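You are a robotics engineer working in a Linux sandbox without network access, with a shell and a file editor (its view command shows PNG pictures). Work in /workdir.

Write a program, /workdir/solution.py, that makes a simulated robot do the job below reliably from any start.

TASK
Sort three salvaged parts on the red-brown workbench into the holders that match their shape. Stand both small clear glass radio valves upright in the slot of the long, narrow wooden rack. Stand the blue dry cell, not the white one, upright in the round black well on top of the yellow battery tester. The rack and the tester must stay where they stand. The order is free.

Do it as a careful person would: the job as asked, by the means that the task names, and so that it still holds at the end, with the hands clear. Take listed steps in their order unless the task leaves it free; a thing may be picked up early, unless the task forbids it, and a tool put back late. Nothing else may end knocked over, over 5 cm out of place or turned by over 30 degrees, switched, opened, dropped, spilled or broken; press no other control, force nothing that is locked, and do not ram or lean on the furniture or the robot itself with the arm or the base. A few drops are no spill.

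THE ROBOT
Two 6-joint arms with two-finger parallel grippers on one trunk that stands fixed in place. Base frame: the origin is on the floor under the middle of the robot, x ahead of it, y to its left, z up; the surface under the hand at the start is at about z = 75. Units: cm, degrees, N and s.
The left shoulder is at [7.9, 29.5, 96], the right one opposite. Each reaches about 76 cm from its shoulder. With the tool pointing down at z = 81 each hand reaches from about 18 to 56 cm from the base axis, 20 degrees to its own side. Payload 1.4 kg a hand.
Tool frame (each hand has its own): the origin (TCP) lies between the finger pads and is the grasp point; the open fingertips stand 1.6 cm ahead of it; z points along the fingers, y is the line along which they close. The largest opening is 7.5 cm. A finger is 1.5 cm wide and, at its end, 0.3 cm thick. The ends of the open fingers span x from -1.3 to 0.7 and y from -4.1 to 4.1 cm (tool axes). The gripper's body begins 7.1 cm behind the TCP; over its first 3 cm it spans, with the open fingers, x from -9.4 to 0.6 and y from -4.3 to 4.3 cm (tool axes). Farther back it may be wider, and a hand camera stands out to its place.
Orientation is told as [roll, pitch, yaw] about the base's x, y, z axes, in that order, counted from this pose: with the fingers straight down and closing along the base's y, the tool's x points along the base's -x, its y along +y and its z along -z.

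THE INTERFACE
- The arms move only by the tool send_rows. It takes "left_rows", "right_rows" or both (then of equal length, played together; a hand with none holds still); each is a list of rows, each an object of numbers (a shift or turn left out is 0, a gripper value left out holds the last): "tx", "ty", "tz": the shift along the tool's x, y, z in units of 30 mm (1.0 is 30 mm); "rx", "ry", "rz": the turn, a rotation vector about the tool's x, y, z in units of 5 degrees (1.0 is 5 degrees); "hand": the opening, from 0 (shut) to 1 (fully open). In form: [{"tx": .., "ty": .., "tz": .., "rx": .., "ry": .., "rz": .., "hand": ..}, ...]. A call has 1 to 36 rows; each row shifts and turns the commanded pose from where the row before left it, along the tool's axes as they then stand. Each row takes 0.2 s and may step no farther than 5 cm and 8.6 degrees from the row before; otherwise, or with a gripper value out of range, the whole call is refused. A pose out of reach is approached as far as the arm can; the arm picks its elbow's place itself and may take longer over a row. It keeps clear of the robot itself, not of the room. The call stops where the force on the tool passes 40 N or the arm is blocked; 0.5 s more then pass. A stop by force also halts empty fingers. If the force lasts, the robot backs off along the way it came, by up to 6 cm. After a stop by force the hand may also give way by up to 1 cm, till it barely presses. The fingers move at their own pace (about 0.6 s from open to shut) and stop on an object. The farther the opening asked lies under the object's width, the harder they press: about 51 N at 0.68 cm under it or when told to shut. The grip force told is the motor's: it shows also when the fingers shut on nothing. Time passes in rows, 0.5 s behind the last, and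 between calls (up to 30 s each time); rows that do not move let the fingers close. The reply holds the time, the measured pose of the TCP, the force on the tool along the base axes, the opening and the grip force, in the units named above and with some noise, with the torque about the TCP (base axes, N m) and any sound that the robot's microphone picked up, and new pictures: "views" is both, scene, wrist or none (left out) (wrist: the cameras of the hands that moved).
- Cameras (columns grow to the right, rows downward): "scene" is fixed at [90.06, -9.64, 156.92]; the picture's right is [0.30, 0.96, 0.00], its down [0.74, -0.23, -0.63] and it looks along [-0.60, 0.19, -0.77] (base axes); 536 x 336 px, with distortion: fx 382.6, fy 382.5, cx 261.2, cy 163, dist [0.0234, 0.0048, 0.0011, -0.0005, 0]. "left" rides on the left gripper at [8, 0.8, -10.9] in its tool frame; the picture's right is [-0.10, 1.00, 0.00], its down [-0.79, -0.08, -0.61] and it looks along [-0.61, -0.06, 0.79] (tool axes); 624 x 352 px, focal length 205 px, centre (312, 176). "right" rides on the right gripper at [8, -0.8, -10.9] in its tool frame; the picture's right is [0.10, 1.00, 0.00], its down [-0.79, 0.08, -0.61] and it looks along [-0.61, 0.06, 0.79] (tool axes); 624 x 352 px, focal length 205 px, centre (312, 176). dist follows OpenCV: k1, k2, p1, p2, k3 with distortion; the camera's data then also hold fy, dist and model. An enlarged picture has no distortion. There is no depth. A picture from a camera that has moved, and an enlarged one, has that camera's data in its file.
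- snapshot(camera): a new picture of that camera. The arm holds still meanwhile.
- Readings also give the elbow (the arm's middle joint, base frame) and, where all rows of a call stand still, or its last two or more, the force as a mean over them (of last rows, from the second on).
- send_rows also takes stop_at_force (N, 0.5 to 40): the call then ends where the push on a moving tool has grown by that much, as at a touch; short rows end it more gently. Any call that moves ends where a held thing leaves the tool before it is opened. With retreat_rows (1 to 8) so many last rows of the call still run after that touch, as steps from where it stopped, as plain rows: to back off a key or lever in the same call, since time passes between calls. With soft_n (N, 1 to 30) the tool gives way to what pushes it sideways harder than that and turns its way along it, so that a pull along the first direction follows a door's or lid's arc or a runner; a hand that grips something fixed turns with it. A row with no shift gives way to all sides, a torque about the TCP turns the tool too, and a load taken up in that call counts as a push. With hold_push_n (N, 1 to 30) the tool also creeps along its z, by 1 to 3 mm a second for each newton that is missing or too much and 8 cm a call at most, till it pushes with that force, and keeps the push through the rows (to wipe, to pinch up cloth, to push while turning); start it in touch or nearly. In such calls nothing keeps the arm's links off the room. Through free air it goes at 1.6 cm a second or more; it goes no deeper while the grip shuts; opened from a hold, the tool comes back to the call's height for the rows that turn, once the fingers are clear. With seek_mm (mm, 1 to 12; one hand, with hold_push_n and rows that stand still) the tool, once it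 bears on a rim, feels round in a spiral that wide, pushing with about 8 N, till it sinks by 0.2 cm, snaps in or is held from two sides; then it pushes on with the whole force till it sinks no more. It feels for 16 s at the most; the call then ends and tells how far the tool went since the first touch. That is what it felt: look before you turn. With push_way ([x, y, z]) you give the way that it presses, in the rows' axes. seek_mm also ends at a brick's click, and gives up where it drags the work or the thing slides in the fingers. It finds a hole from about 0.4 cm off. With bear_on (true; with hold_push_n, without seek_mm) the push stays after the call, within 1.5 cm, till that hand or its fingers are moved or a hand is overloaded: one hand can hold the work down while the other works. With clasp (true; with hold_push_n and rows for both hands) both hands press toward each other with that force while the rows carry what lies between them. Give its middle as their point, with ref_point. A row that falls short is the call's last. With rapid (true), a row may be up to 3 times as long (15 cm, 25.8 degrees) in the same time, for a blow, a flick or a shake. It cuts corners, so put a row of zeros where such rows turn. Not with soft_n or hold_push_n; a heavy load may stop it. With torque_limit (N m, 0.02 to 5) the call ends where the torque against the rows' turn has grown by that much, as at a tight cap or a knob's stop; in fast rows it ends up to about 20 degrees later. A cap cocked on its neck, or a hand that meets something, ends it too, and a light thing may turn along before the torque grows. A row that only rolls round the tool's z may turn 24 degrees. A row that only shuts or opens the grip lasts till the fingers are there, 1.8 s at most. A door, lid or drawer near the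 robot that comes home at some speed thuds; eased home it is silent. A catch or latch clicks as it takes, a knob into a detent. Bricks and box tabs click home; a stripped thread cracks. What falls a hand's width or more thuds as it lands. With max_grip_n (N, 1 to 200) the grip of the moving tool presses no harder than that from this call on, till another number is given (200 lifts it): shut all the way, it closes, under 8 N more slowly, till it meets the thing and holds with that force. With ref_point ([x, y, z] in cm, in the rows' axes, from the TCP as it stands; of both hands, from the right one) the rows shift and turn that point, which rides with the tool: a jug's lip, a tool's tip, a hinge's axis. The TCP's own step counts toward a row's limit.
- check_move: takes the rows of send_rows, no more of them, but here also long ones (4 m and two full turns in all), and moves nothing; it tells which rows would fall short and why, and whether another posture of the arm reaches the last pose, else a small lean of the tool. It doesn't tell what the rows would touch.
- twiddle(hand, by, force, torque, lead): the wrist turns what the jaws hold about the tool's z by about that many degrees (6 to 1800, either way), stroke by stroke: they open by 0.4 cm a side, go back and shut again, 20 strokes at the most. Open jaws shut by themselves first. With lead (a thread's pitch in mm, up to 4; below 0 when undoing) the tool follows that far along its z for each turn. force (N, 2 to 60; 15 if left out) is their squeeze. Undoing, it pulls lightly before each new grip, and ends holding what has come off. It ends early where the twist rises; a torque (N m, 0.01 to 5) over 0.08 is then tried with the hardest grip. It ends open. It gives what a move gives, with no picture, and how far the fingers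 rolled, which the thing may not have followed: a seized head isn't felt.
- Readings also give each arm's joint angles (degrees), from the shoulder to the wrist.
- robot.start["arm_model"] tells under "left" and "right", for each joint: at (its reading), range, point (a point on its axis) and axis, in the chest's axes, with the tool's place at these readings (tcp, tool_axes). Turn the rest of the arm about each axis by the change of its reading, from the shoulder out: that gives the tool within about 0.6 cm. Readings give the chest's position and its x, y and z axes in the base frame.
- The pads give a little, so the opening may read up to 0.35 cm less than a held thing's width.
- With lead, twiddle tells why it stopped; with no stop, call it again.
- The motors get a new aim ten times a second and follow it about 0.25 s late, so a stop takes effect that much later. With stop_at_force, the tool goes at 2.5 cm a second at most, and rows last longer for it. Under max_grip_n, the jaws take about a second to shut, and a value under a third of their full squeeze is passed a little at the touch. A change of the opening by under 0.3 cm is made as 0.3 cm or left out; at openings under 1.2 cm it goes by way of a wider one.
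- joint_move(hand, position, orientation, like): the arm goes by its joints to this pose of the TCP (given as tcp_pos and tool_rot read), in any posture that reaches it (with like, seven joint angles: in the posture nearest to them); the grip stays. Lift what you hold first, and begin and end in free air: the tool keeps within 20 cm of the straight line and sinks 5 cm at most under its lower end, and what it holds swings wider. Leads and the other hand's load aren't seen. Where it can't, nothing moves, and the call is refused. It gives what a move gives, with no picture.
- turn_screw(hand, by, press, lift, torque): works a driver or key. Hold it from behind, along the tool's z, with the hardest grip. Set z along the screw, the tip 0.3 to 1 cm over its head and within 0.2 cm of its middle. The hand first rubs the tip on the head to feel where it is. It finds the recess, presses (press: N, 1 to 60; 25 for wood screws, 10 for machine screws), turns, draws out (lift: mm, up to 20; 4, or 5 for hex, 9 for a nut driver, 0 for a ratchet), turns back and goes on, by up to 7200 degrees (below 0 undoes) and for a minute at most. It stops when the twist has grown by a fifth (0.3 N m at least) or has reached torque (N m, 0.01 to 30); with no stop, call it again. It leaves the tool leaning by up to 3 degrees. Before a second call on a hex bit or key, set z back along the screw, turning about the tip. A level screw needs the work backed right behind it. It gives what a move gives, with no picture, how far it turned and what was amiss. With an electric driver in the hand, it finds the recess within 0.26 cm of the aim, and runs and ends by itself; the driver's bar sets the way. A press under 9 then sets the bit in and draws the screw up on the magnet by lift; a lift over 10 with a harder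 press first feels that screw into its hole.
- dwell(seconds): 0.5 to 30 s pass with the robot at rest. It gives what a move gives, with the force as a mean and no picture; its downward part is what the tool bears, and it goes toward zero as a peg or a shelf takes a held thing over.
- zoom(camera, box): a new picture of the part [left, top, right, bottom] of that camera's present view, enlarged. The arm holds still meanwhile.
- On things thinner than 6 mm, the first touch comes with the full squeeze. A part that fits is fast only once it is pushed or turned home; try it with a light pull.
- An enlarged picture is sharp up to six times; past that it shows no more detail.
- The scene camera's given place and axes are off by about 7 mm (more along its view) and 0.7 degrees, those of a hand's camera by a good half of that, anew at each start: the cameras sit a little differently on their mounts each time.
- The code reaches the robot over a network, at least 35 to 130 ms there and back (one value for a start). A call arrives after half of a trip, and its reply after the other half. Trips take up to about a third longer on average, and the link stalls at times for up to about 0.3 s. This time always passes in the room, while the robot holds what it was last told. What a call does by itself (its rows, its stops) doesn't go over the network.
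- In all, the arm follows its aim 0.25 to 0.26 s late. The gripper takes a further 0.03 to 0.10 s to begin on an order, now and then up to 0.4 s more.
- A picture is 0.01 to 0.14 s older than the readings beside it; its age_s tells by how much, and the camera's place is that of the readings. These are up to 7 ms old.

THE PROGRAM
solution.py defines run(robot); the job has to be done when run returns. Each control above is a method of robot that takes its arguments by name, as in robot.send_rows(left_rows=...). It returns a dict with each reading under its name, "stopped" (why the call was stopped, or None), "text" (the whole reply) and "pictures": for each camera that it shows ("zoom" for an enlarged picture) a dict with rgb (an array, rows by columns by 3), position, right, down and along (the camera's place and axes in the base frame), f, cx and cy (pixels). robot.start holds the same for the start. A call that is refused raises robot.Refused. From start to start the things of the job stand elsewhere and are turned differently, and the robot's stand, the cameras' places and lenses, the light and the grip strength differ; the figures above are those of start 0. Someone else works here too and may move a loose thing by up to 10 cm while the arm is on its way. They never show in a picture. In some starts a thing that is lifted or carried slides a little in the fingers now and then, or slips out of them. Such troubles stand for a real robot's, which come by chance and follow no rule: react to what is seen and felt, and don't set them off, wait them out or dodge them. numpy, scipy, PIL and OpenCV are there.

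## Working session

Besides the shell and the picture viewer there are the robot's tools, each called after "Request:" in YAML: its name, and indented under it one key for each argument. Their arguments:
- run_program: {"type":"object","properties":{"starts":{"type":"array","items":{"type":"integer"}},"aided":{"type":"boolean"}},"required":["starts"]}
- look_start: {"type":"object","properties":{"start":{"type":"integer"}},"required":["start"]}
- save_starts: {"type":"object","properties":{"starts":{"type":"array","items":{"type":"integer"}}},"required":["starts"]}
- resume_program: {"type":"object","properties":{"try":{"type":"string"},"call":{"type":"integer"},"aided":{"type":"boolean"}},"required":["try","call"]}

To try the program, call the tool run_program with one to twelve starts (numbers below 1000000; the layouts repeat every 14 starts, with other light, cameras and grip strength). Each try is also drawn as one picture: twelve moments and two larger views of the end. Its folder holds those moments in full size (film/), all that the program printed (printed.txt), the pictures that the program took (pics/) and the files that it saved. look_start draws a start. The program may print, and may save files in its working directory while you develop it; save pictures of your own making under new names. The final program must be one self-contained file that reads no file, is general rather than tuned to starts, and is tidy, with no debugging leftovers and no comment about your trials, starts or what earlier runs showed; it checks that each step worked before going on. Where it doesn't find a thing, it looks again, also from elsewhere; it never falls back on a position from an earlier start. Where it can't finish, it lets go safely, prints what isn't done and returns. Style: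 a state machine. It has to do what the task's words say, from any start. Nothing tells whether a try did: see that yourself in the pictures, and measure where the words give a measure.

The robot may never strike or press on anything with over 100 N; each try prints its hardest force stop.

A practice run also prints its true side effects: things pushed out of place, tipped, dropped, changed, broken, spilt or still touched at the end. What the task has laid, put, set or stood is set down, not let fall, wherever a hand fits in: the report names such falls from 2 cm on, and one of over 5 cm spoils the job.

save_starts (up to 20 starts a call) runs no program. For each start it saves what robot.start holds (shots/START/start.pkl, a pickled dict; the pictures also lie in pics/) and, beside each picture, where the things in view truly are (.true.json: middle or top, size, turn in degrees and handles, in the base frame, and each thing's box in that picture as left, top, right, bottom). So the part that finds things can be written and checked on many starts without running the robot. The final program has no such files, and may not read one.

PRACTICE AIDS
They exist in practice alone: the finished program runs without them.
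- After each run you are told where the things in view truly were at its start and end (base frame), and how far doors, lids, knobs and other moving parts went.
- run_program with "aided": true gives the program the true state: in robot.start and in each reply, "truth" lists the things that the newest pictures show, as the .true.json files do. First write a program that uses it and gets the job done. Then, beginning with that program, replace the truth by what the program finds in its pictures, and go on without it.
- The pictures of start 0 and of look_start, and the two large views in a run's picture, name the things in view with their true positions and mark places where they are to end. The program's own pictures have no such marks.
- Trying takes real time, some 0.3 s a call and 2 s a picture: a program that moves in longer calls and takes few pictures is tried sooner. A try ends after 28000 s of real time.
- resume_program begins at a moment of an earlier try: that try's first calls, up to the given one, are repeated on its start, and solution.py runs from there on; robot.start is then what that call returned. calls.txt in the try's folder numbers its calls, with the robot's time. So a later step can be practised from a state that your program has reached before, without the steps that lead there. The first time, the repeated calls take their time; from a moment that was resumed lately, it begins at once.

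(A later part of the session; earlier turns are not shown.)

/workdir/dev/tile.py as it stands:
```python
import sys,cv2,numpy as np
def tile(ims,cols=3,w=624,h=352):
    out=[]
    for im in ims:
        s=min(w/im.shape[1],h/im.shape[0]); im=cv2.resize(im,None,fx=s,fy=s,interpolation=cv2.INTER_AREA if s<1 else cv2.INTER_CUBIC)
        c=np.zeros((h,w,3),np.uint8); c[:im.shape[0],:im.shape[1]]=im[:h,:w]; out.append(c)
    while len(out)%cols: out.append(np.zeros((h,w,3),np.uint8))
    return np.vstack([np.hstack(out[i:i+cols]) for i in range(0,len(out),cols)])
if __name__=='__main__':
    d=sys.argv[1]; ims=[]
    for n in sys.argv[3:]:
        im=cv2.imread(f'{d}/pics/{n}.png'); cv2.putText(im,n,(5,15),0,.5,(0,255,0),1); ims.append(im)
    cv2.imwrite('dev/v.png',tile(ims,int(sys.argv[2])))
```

View /workdir/dev/v.png

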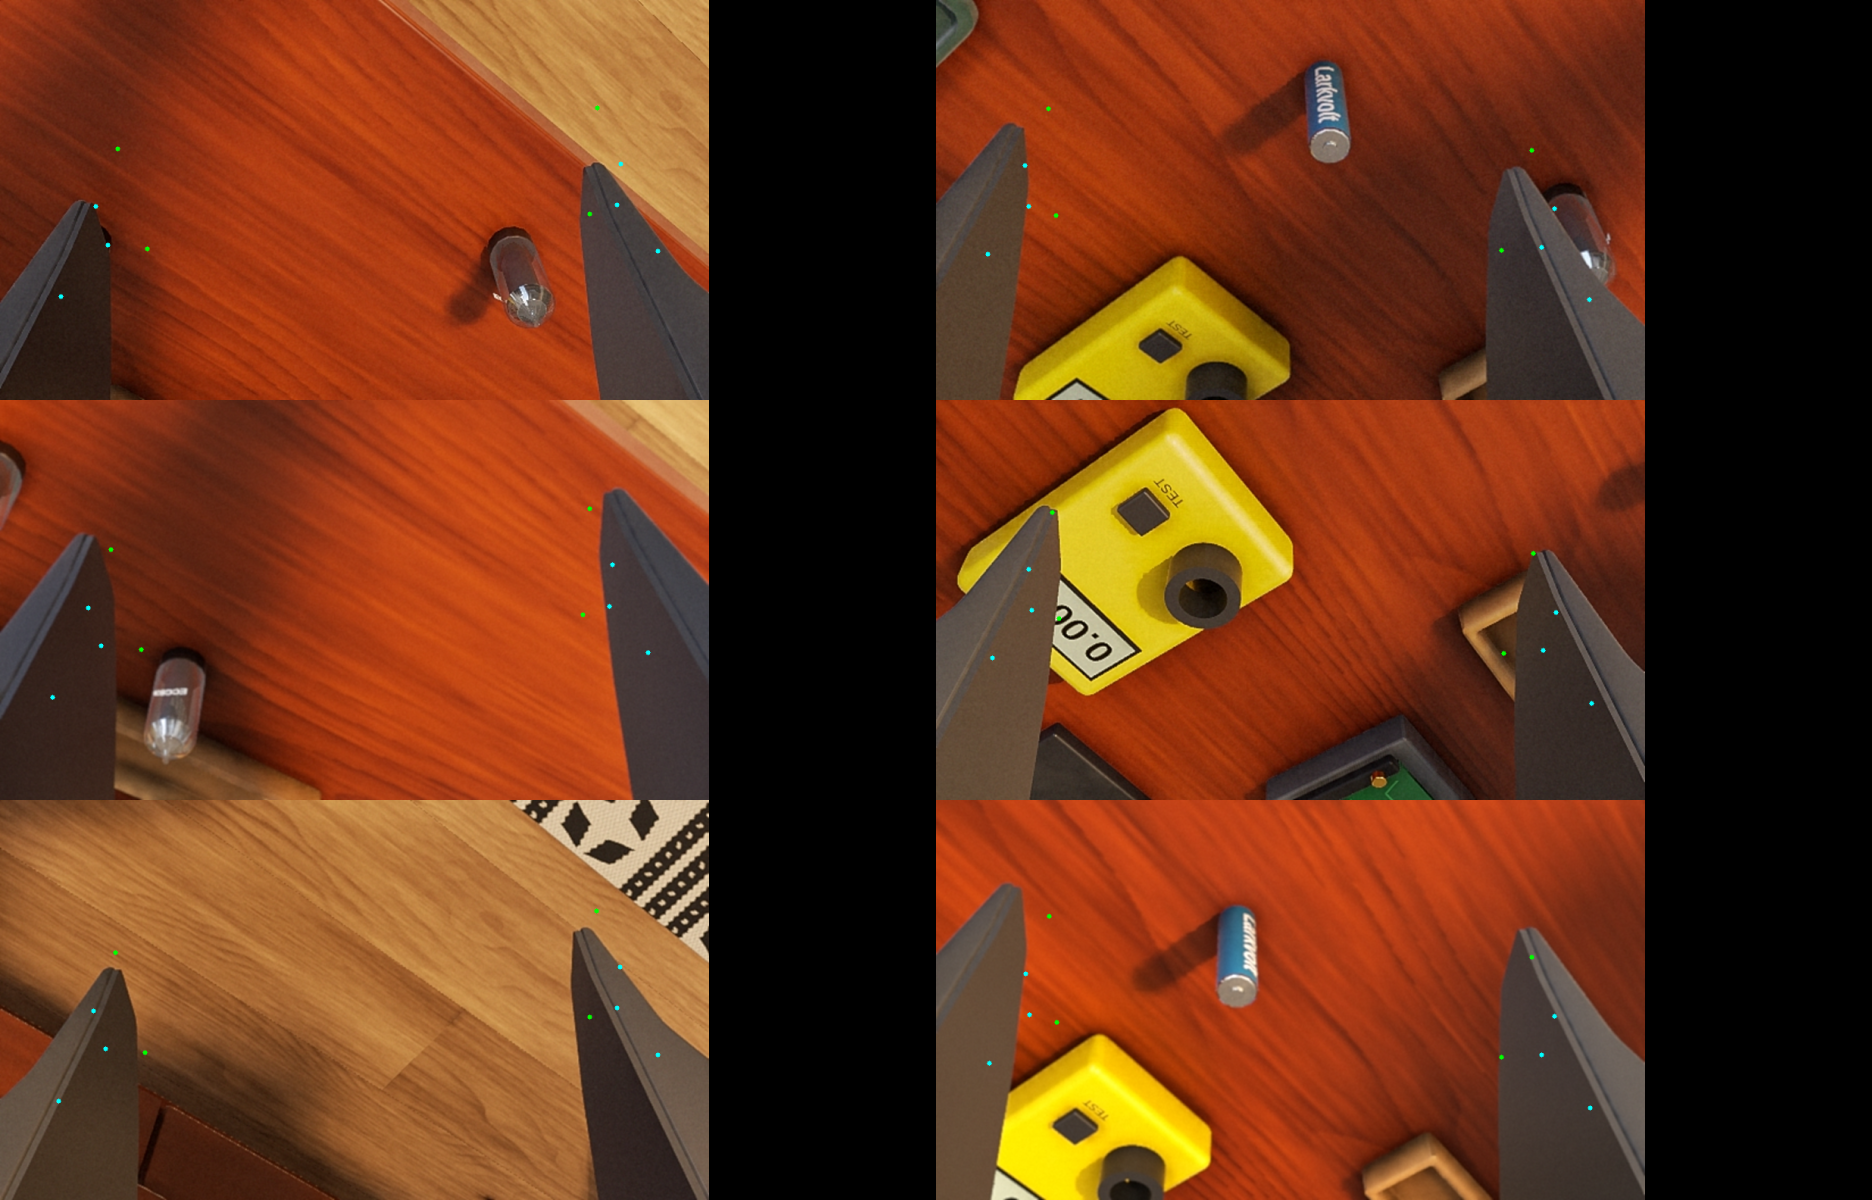

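```bash
cd /workdir; ls; ls dev runs shots; cat dev/base.py; cat dev/kin.py; cat dev/jk.py; cat dev/show.py
```

```text
__pycache__
dev
pics
runs
shots
solution.py
start0
dev:
base.py
ch.py
exp2.py
exp3.py
jk.py
kin.py
m0.png
m1.png
m2.png
m3.png
mont.py
plot.py
rel.py
show.py
t.py
tile.py
tr.py
truecam.py
v.png

runs:
002_start0
003_start0
003_start4
004_start4
005_start4
006_start15
006_start16
006_start17
006_start19
006_start20
006_start21
006_start22
006_start23
006_start24
006_start25
006_start26
006_start27
007_start15
008_start15

shots:
0
1
10
11
12
13
14
15
16
17
18
19
2
3
4
5
6
7
8
9
import numpy as np, cv2, pickle, time
from scipy.spatial.transform import Rotation as Rot
R0=np.diag([-1.,1,-1])
def toolR(rpy): return Rot.from_euler('xyz',rpy,degrees=True).as_matrix()@R0
def ori(yaw,lean): return toolR([0,-lean,yaw])
class Rec:
    verbose=False
    def __init__(s,robot): s.r=robot; s.log=[('start',{},robot.start)]; s.last=robot.start; s.cmd={h:s.pose(h) for h in('left','right')}
    def pose(s,h): return np.array(s.last[h+'_tcp_pos']),toolR(s.last[h+'_tool_rot'])
    def call(s,n,tag=None,**k):
        r=getattr(s.r,n)(**k); s.log.append((tag or n,k,r))
        if 'left_tcp_pos' in r: s.last=r
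        return r
    def rows(s,h,p,R,hand=None,step=2.5,turn=6,still=0):
        p0,Ra=s.cmd[h]; p=np.array(p,float)
        rv=Rot.from_matrix(Ra.T@R).as_rotvec()
        n=int(max(1,np.ceil(np.linalg.norm(p-p0)/step),np.ceil(np.degrees(np.linalg.norm(rv))/turn)))
        rows=[];Rc=Ra
        for i in range(n):
            t=Rc.T@(p-p0)/n/3; r=np.degrees(rv)/n/5
            row=dict(tx=t[0],ty=t[1],tz=t[2],rx=r[0],ry=r[1],rz=r[2])
            if hand is not None: row['hand']=hand
            rows.append({k:float(v) for k,v in row.items()}); Rc=Rc@Rot.from_rotvec(rv/n).as_matrix()
        return rows+[{'tx':0.}]*still
    def move(s,h,p,R,hand=None,step=2.5,still=0,tag=None,**k):
        rows=s.rows(h,p,R,hand,step,still=still)
        r=s.call('send_rows',tag,**{h+'_rows':rows},**k); s.cmd[h]=(np.array(p,float),R)
        q,Q=s.pose(h)
        if s.verbose: print(f"{h} t={r['time']} cmd {np.round(p,2)} err {np.round(q-p,2)} rot {np.round(Rot.from_matrix(Q@R.T).as_rotvec(degrees=True),1)} F {r[h+'_force']} w {r[h+'_grip_width']} {r['stopped']}")
        return r
    def save(s): pickle.dump(s.log,open('log.pkl','wb'))
def proj(c,P):
    d=np.array(P,float)-c['position']; z=d@c['along']
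    return np.stack([c['cx']+c['f']*(d@c['right'])/z,c['cy']+c['f']*(d@c['down'])/z],-1)
def box(c,P,k):
    u,v=proj(c,P); H,W=c['rgb'].shape[:2]; w,h=W/k,H/k
    l=int(np.clip(u-w/2,0,W-w)); t=int(np.clip(v-h/2,0,H-h)); return [l,t,int(l+w),int(t+h)]
class Kin:
    """Closed-form reach test from the arm model."""
    def __init__(s,start,h):
        m=start['arm_model'][h]; c=np.array(start['chest position']); P=np.array(m['point'])+c; A=np.array(m['axis'])
        s.base=P[0,:2]; s.z=P[1,2]; s.off=np.linalg.norm(P[1,:2]-P[0,:2])
        s.l1=np.linalg.norm(P[3]-P[1]); s.l2=np.linalg.norm(P[4]-P[3])
        W=P[5]+A[5]*((P[6]-P[5])@A[5]); s.l3=np.linalg.norm(W-P[4])
        s.w=np.array(m['tool_axes'])@(W-np.array(m['tcp'])-c)
    def solve(s,p,R):
        W=p+R@s.w; d=W[:2]-s.base; r=np.linalg.norm(d); e=np.r_[d/r,0]; n=np.array([-e[1],e[0],0])
        z=R[:,2]; zp=np.array([z@e,z[2]]); zp/=np.linalg.norm(zp)
        J=np.array([r-s.off,W[2]-s.z])-s.l3*zp; D=np.linalg.norm(J)
        slack=s.l1+s.l2-D; D=min(D,s.l1+s.l2-1e-6)
        fore=np.arctan2(J[1],J[0])-np.arccos(np.clip((D*D+s.l2**2-s.l1**2)/(2*D*s.l2),-1,1))
        j4=np.degrees(fore-np.arctan2(zp[1],zp[0]))-14
        ax=np.cross(n,zp[0]*e+[0,0,zp[1]])
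        j6=np.degrees(np.arctan2(ax@R[:,1],ax@R[:,0]))
        return slack,j4,np.degrees(np.arcsin(z@n)),j6
import sys; sys.path.insert(0,'/workdir/dev')
from base import *
class JK:
    def __init__(s,start,h):
        m=start['arm_model'][h]; c=np.array(start['chest position']); I=[0,1,3,4,5,6]
        s.P=(np.array(m['point'])+c)[I]; s.A=np.array(m['axis'])[I]; s.A/=np.linalg.norm(s.A,axis=1)[:,None]; s.q0=np.array(m['at'])[I]; s.p0=np.array(m['tcp'])+c; s.R0=Rot.from_matrix(np.array(m['tool_axes']).T).as_matrix()
    def fk(s,q):
        R=np.eye(3); t=np.zeros(3); ax=[];pt=[]
        for P,A,d in zip(s.P,s.A,np.radians(q-s.q0)):
            ax.append(R@A); pt.append(R@P+t); Q=cv2.Rodrigues(A*d)[0]; t=t+R@(P-Q@P); R=R@Q
        p=R@s.p0+t; ax=np.array(ax); J=np.vstack([np.cross(ax,p-np.array(pt)).T,ax.T])*np.pi/180
        return p,R@s.R0,J
    def ik(s,p,R,q):
        q=np.array(q,float)
        for i in range(30):
            a,B,J=s.fk(q); e=np.r_[p-a,cv2.Rodrigues(R@B.T)[0].ravel()]
            if np.abs(e).max()<1e-6: break
            q+=np.clip(np.linalg.solve(J,e),-10,10)
        return q
def replay(L):
    st=L[0][2]; cmd={h:[np.array(st[h+'_tcp_pos']),toolR(st[h+'_tool_rot'])] for h in('left','right')}
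    for tag,k,r in L[1:]:
        for h in cmd:
            if h+'_rows' in k and 'time' in r:
                for row in k[h+'_rows']:
                    g=lambda a:np.array([row.get(a+c,0) for c in 'xyz'])
                    cmd[h][0]=cmd[h][0]+cmd[h][1]@g('t')*3; cmd[h][1]=cmd[h][1]@Rot.from_rotvec(g('r')*5,degrees=True).as_matrix()
                yield h,cmd[h][0].copy(),cmd[h][1].copy(),r
if __name__=='__main__':
    np.set_printoptions(precision=2,suppress=True,linewidth=200)
    L=pickle.load(open(sys.argv[1]+'/log.pkl','rb')); K={h:JK(L[0][2],h) for h in('left','right')}; prev=None
    for i,(h,p,R,r) in enumerate(replay(L)):
        qr=np.array(r[h+'_joint angles'])[[0,1,3,4,5,6]]; qm=K[h].ik(np.array(r[h+'_tcp_pos']),toolR(r[h+'_tool_rot']),qr); qc=K[h].ik(p,R,qr)
        if prev is not None and int(sys.argv[2])<=i<int(sys.argv[3]): print(h[0],'moved',qm-prev,'cmd-meas',qc-qm,'chk',np.abs(qm-qr).max().round(2))
        prev=qm
import sys,pickle,cv2,numpy as np,re
from tile import tile
def pics(run,pat):
    L=pickle.load(open(run+'/log.pkl','rb')); out=[]
    for i,(tag,k,r) in enumerate(L):
        if re.search(pat,tag):
            for c,p in r['pictures'].items(): out.append((i,tag,p,r))
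    return out
if __name__=='__main__':
    P=pics(sys.argv[1],sys.argv[2]); sel=eval(sys.argv[4]) if len(sys.argv)>4 else range(len(P)); ims=[]
    for j in sel:
        i,tag,p,r=P[j]; im=p['rgb'][:,:,::-1].copy(); cv2.putText(im,f'{i} {tag}',(5,15),0,.5,(0,255,0),1); ims.append(im)
    cv2.imwrite('dev/v.png',tile(ims,int(sys.argv[3]))); print(len(P))
```

```bash
cd /workdir; cat dev/exp3.py; cat dev/tile.py; cat shots/0/pics/*scene*.true.json | head -120
```

```text
import numpy as np, cv2, pickle, time
from scipy.spatial.transform import Rotation as Rot
R0=np.diag([-1.,1,-1])
def toolR(rpy): return Rot.from_euler('xyz',rpy,degrees=True).as_matrix()@R0
def ori(yaw,lean): return toolR([0,-lean,yaw])
class Rec:
    verbose=False
    def __init__(s,robot): s.r=robot; s.log=[('start',{},robot.start)]; s.last=robot.start; s.cmd={h:s.pose(h) for h in('left','right')}
    def pose(s,h): return np.array(s.last[h+'_tcp_pos']),toolR(s.last[h+'_tool_rot'])
    def call(s,n,tag=None,**k):
        r=getattr(s.r,n)(**k); s.log.append((tag or n,k,r))
        if 'left_tcp_pos' in r: s.last=r
        return r
    def rows(s,h,p,R,hand=None,step=2.5,turn=6,still=0):
        p0,Ra=s.cmd[h]; p=np.array(p,float)
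        rv=Rot.from_matrix(Ra.T@R).as_rotvec()
        n=int(max(1,np.ceil(np.linalg.norm(p-p0)/step),np.ceil(np.degrees(np.linalg.norm(rv))/turn)))
        rows=[];Rc=Ra
        for i in range(n):
            t=Rc.T@(p-p0)/n/3; r=np.degrees(rv)/n/5
            row=dict(tx=t[0],ty=t[1],tz=t[2],rx=r[0],ry=r[1],rz=r[2])
            if hand is not None: row['hand']=hand
            rows.append({k:float(v) for k,v in row.items()}); Rc=Rc@Rot.from_rotvec(rv/n).as_matrix()
        return rows+[{'tx':0.}]*still
    def move(s,h,p,R,hand=None,step=2.5,still=0,tag=None,**k):
        rows=s.rows(h,p,R,hand,step,still=still)
        r=s.call('send_rows',tag,**{h+'_rows':rows},**k); s.cmd[h]=(np.array(p,float),R)
        q,Q=s.pose(h)
        if s.verbose: print(f"{h} t={r['time']} cmd {np.round(p,2)} err {np.round(q-p,2)} rot {np.round(Rot.from_matrix(Q@R.T).as_rotvec(degrees=True),1)} F {r[h+'_force']} w {r[h+'_grip_width']} {r['stopped']}")
        return r
    def save(s): pickle.dump(s.log,open('log.pkl','wb'))
def proj(c,P):
    d=np.array(P,float)-c['position']; z=d@c['along']
    return np.stack([c['cx']+c['f']*(d@c['right'])/z,c['cy']+c['f']*(d@c['down'])/z],-1)
def box(c,P,k):
    u,v=proj(c,P); H,W=c['rgb'].shape[:2]; w,h=W/k,H/k
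    l=int(np.clip(u-w/2,0,W-w)); t=int(np.clip(v-h/2,0,H-h)); return [l,t,int(l+w),int(t+h)]
class Kin:
    """Closed-form reach test from the arm model."""
    def __init__(s,start,h):
        m=start['arm_model'][h]; c=np.array(start['chest position']); P=np.array(m['point'])+c; A=np.array(m['axis'])
        s.base=P[0,:2]; s.z=P[1,2]; s.off=np.linalg.norm(P[1,:2]-P[0,:2])
        s.l1=np.linalg.norm(P[3]-P[1]); s.l2=np.linalg.norm(P[4]-P[3])
        W=P[5]+A[5]*((P[6]-P[5])@A[5]); s.l3=np.linalg.norm(W-P[4])
        s.w=np.array(m['tool_axes'])@(W-np.array(m['tcp'])-c)
    def solve(s,p,R):
        W=p+R@s.w; d=W[:2]-s.base; r=np.linalg.norm(d); e=np.r_[d/r,0]; n=np.array([-e[1],e[0],0])
        z=R[:,2]; zp=np.array([z@e,z[2]]); zp/=np.linalg.norm(zp)
        J=np.array([r-s.off,W[2]-s.z])-s.l3*zp; D=np.linalg.norm(J)
        slack=s.l1+s.l2-D; D=min(D,s.l1+s.l2-1e-6)
        fore=np.arctan2(J[1],J[0])-np.arccos(np.clip((D*D+s.l2**2-s.l1**2)/(2*D*s.l2),-1,1))
        j4=np.degrees(fore-np.arctan2(zp[1],zp[0]))-14
        ax=np.cross(n,zp[0]*e+[0,0,zp[1]])
        j6=np.degrees(np.arctan2(ax@R[:,1],ax@R[:,0]))
        return slack,j4,np.degrees(np.arcsin(z@n)),j6
def run(robot):
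    s=Rec(robot)
    try: job(s,robot)
    finally: s.save()
def job(s,robot):
    T=robot.start['truth']; K={h:Kin(robot.start,h) for h in('left','right')}
    sc=robot.start['pictures']['scene']
    g=lambda n,T=T:[t for t in T if t['name']==n]
    well=np.array(g('battery tester well')[0]['top']); rk=[t for t in g('valve rack') if 'top' in t][0]
    cells=[t for t in g('dry cell') if t['yaw']!=-15 or len(g('dry cell'))==1]
    a=np.radians(rk['yaw']); ax=np.array([np.cos(a),np.sin(a),0])
    for j in range(3):
        for i in range(3): s.call('zoom','tile',camera='scene',box=[i*168,j*105,i*168+200,j*105+126])
    items=[cells[0],g('output valve')[0],g('preamp valve')[0]]
    for P in [t['centre'] for t in items]+[well+[0,0,1],rk['top']]:
        s.call('zoom','sz',camera='scene',box=box(sc,P,6 if P is not rk['top'] else 4))
    for h in K:
        s.call('zoom','tips',camera=h,box=[234,120,390,208])
    def pose(h,p,lean): return ori(np.degrees(np.arctan2(*(p[:2]-K[h].base)[::-1])),lean)
    def need(h,p):
        for lean in range(20,62,2):
            if K[h].solve(np.r_[p[:2],84],pose(h,p,lean))[0]>1.5: return lean
        return 99
    bias={h:np.zeros(3) for h in K}
    def go(h,p,R,n=3,**k):
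        r=s.move(h,p+bias[h],R,**k)
        for i in range(n):
            e=p-s.pose(h)[0]
            if np.abs(e).max()<.08: break
            bias[h]=np.clip(bias[h]+e*.9,-1.2,1.2); r=s.move(h,p+bias[h],R)
        return r
    def look(h,tag,P,k=3.):
        r=s.call('snapshot',tag+'_w',camera=h); c=r['pictures'][h]
        s.call('zoom',tag+'_z',camera=h,box=box(c,P,k)); return r['truth']
    def near(T,t,p): 
        c=[u for u in T if u['name']==t['name']]
        return min(c,key=lambda u:np.linalg.norm(np.array(u['centre'])-p)) if c else None
    slots=[rk['top']+ax*4,rk['top']-ax*4]
    for t,goal in zip(items,[well]+slots):
        p=np.array(t['centre']); h=min(K,key=lambda h:max(need(h,p),need(h,goal))); lean=max(need(h,p),need(h,goal))
        
        if lean>60: h=min(K,key=lambda h:need(h,p)); lean=need(h,p); goal=np.r_[p[:2],75]
        home=s.cmd[h]; R=pose(h,p,lean); kind='cell' if 'cell' in t['name'] else 'valve'; H=4.9 if kind=='cell' else 5.5; gh=4.1 if kind=='cell' else 3.8
        s.move(h,np.r_[p[:2],92],R,hand=.75)
        for k in range(2):
            go(h,np.r_[p[:2],84.],R,n=1); u=near(look(h,'hover_'+kind,p),t,p)
            if u is None: u=near(s.call('snapshot',camera='scene')['truth'],t,p)
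            pass
            if np.linalg.norm(np.array(u['centre'])-p)<.3: break
            p=np.array(u['centre']); print('MOVED',t['centre'],p); R=pose(h,p,lean); s.move(h,np.r_[p[:2],86],R)
        go(h,np.r_[p[:2],75+gh],R,step=1.5); look(h,'at_'+kind,p)
        r=s.move(h,*s.cmd[h],hand=0,max_grip_n=15,still=3)
        r=go(h,np.r_[p[:2],87.],R,n=0,step=1.5); r['stopped'] and print('lift',r['stopped']); u=near(look(h,'held_'+kind,s.pose(h)[0]-[0,0,1.5]),t,s.pose(h)[0])
        R=pose(h,goal,lean); rim=1.6 if kind=='cell' else 1.3
        r=go(h,np.r_[goal[:2],87],R,n=0)
        if r['stopped']: print('carry',r['stopped']); s.cmd[h]=s.pose(h)
        go(h,np.r_[goal[:2],goal[2]+rim+gh+3],R,n=0)
        tgt=np.r_[goal[:2],goal[2]+rim+gh+2]; ok=True
        for dz in (1.5,.6):
            u=near(look(h,'over_'+kind,goal+[0,0,rim+1]),t,s.pose(h)[0])
            if s.last[h+'_grip_width']<.8: print('LOST',u); ok=False; break
            tgt=s.pose(h)[0]+np.r_[goal[:2],goal[2]+rim+dz+H/2]-u['centre']; go(h,tgt,R,step=1)
        if ok:
            for dz in (1,2,2.5):
                go(h,tgt-[0,0,dz],R,n=0,step=.5)
            u=near(look(h,'in_'+kind,goal+[0,0,rim+1]),t,s.pose(h)[0])
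            if u['centre'][2]>goal[2]+H/2+.9:
                print('rim',u['centre'],goal); r=s.call('send_rows','seek',**{h+'_rows':[{'tx':0.}]*3},hold_push_n=5,seek_mm=5,push_way=list(map(float,R.T@[0,0,-1]))); print(r['stopped'],r['text'][-250:].split('chest')[-1]); s.cmd[h]=s.pose(h)
                u=near(look(h,'in_'+kind,goal+[0,0,rim+1]),t,s.pose(h)[0]); print(u['centre'])
            s.move(h,*s.cmd[h],hand=.55,still=2)
        s.move(h,s.cmd[h][0]+[0,0,6],R); look(h,'after_'+kind,goal+[0,0,rim+1])
        s.move(h,s.cmd[h][0]+[0,0,6],R); s.move(h,*home)
    for P in [well+[0,0,1],rk['top']]:
        s.call('zoom','end',camera='scene',box=box(sc,P,6 if P is not rk['top'] else 4))
import sys,cv2,numpy as np
def tile(ims,cols=3,w=624,h=352):
    out=[]
    for im in ims:
        s=min(w/im.shape[1],h/im.shape[0]); im=cv2.resize(im,None,fx=s,fy=s,interpolation=cv2.INTER_AREA if s<1 else cv2.INTER_CUBIC)
        c=np.zeros((h,w,3),np.uint8); c[:im.shape[0],:im.shape[1]]=im[:h,:w]; out.append(c)
    while len(out)%cols: out.append(np.zeros((h,w,3),np.uint8))
    return np.vstack([np.hstack(out[i:i+cols]) for i in range(0,len(out),cols)])
if __name__=='__main__':
    d=sys.argv[1]; ims=[]
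    for n in sys.argv[3:]:
        im=cv2.imread(f'{d}/pics/{n}.png'); cv2.putText(im,n,(5,15),0,.5,(0,255,0),1); ims.append(im)
    cv2.imwrite('dev/v.png',tile(ims,int(sys.argv[2])))
{"time_s": 0.0, "things": [{"name": "preamp valve", "centre": [59.3, 22.8, 77.7], "size": [2.1, 2.1, 5.5], "yaw": -111.0, "tilt": 0, "foot_top_z": [75.0, 80.5], "box": [350, 239, 363, 257]}, {"name": "valve rack", "top": [57.3, 2.1, 75.5], "size": [17.8, 2.8], "yaw": 45.0}, {"name": "output valve", "centre": [47.5, 20.8, 77.7], "size": [2.1, 2.1, 5.5], "yaw": -166.0, "tilt": 0, "foot_top_z": [75.0, 80.5], "box": [322, 200, 333, 217]}, {"name": "dry cell", "centre": [28.0, 2.5, 77.4], "size": [1.4, 1.4, 4.9], "yaw": -133.0, "tilt": 0, "foot_top_z": [75.0, 79.9], "box": [230, 159, 237, 174]}, {"name": "battery tester well", "top": [50.0, -16.8, 78.0], "size": [1.8, 1.8], "yaw": -135.0}, {"name": "battery tester test button", "centre": [47.5, -19.2, 78.3], "handles": [[47.5, -19.2, 78.5]], "moves": "slides", "axis": [0.0, 0.0, -1.0], "now": -0.0, "shut_open": [0.0, 0.2], "box": [158, 249, 166, 257]}, {"name": "battery tester", "centre": [50.9, -19.8, 77.3], "size": [7.5, 11.0, 4.6], "yaw": -135.0, "tilt": 0, "foot_top_z": [75.0, 79.6], "box": [133, 242, 191, 302]}, {"name": "watch head", "centre": [33.2, -32.0, 75.9], "size": [3.8, 4.8, 0.9], "yaw": -124.0, "tilt": 0, "foot_top_z": [75.5, 76.4], "box": [92, 211, 112, 230]}, {"name": "dry cell", "centre": [43.8, -29.7, 77.4], "size": [1.4, 1.4, 4.9], "yaw": -15.0, "tilt": 0, "foot_top_z": [75.0, 79.9], "box": [106, 246, 119, 261]}, {"name": "cherry bench middle drawer", "centre": [40.1, -8.3, 64.2], "handles": [[26.5, 5.3, 66.5]], "moves": "slides", "axis": [-0.71, 0.71, 0.0], "now": 0.0, "shut_open": [0.0, 32.0]}, {"name": "watch head", "centre":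 [27.6, -37.6, 75.9], "size": [3.8, 4.8, 0.9], "yaw": -135.0, "tilt": 0, "foot_top_z": [75.5, 76.4], "box": [66, 198, 88, 218]}, {"name": "valve rack", "centre": [57.3, 2.1, 75.9], "size": [19.0, 4.0, 1.8], "yaw": 45.0, "tilt": 0, "foot_top_z": [75.0, 76.8], "box": [225, 243, 310, 297]}, {"name": "watch bracelet", "centre": [36.0, -40.7, 75.8], "size": [2.0, 8.4, 0.6], "yaw": -47.0, "tilt": 0, "foot_top_z": [75.5, 76.1], "box": [48, 229, 80, 252]}, {"name": "watch head", "centre": [21.9, -43.3, 75.9], "size": [3.8, 4.8, 0.9], "yaw": -124.0, "tilt": 0, "foot_top_z": [75.5, 76.4], "box": [43, 187, 64, 204]}, {"name": "watch tray", "centre": [27.2, -44.2, 75.6], "size": [36.0, 17.0, 1.2], "yaw": -135.0, "tilt": 0, "foot_top_z": [75.0, 76.2], "box": [-23, 164, 129, 277]}, {"name": "fuzz circuit board clamped in its holder", "centre": [65.1, -5.7, 76.6], "size": [11.0, 8.0, 3.2], "yaw": -135.0, "tilt": 0, "foot_top_z": [75.0, 78.2], "box": [209, 285, 275, 337]}]}
```

View /workdir/start0/pics/000_scene.png

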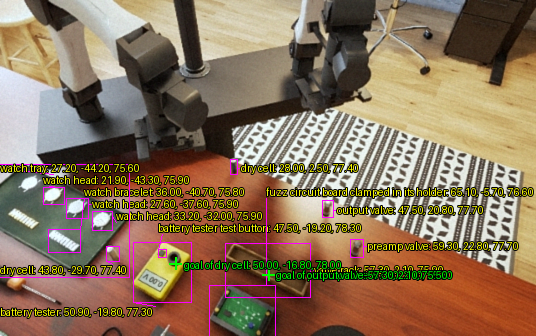

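```bash
cd /workdir; python3 dev/show.py runs/006_start16 'tile' 3
```

```text
9
```

View /workdir/dev/v.png

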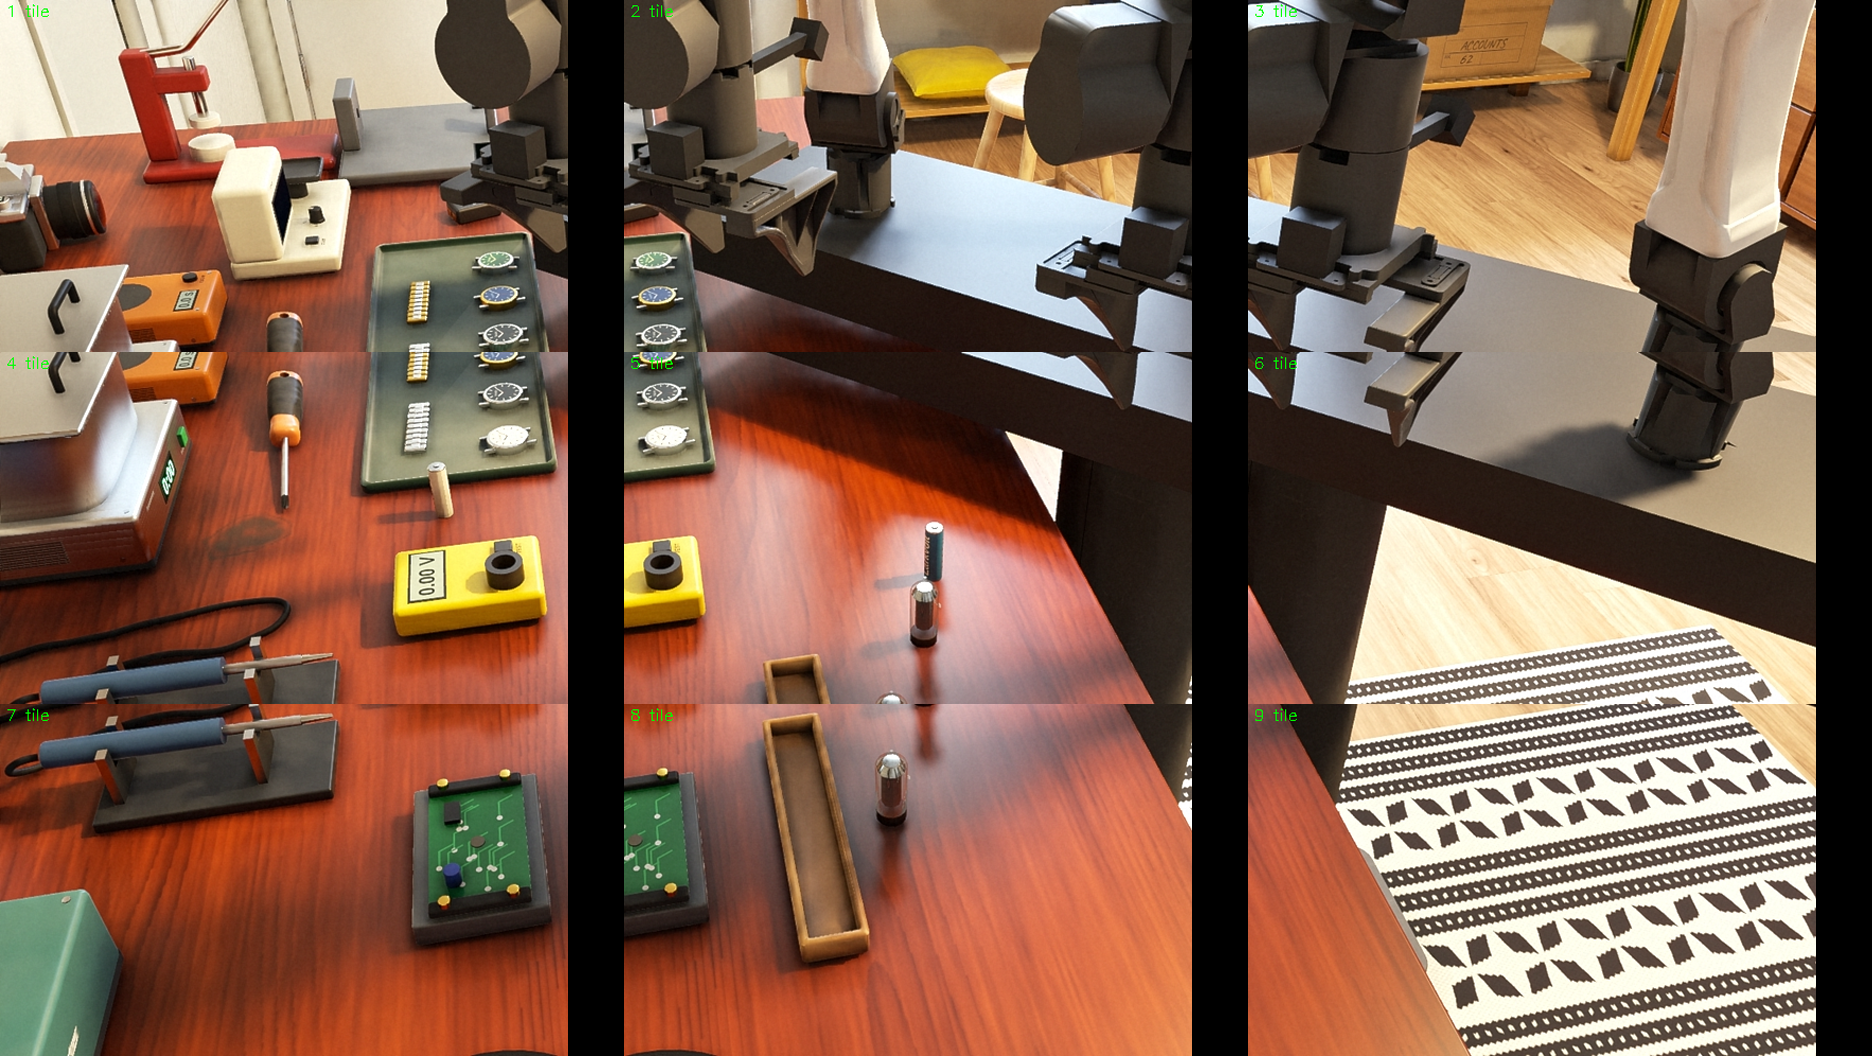

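```bash
cd /workdir; python3 dev/show.py runs/006_start16 '_(cell|valve)_' 3 "[2,3,4,5,6,7,8,9,10,11,12,13]"; cp dev/v.png dev/m0.png; python3 dev/show.py runs/006_start16 '_valve_' 3 "range(12)"
```

```text
42
28
```

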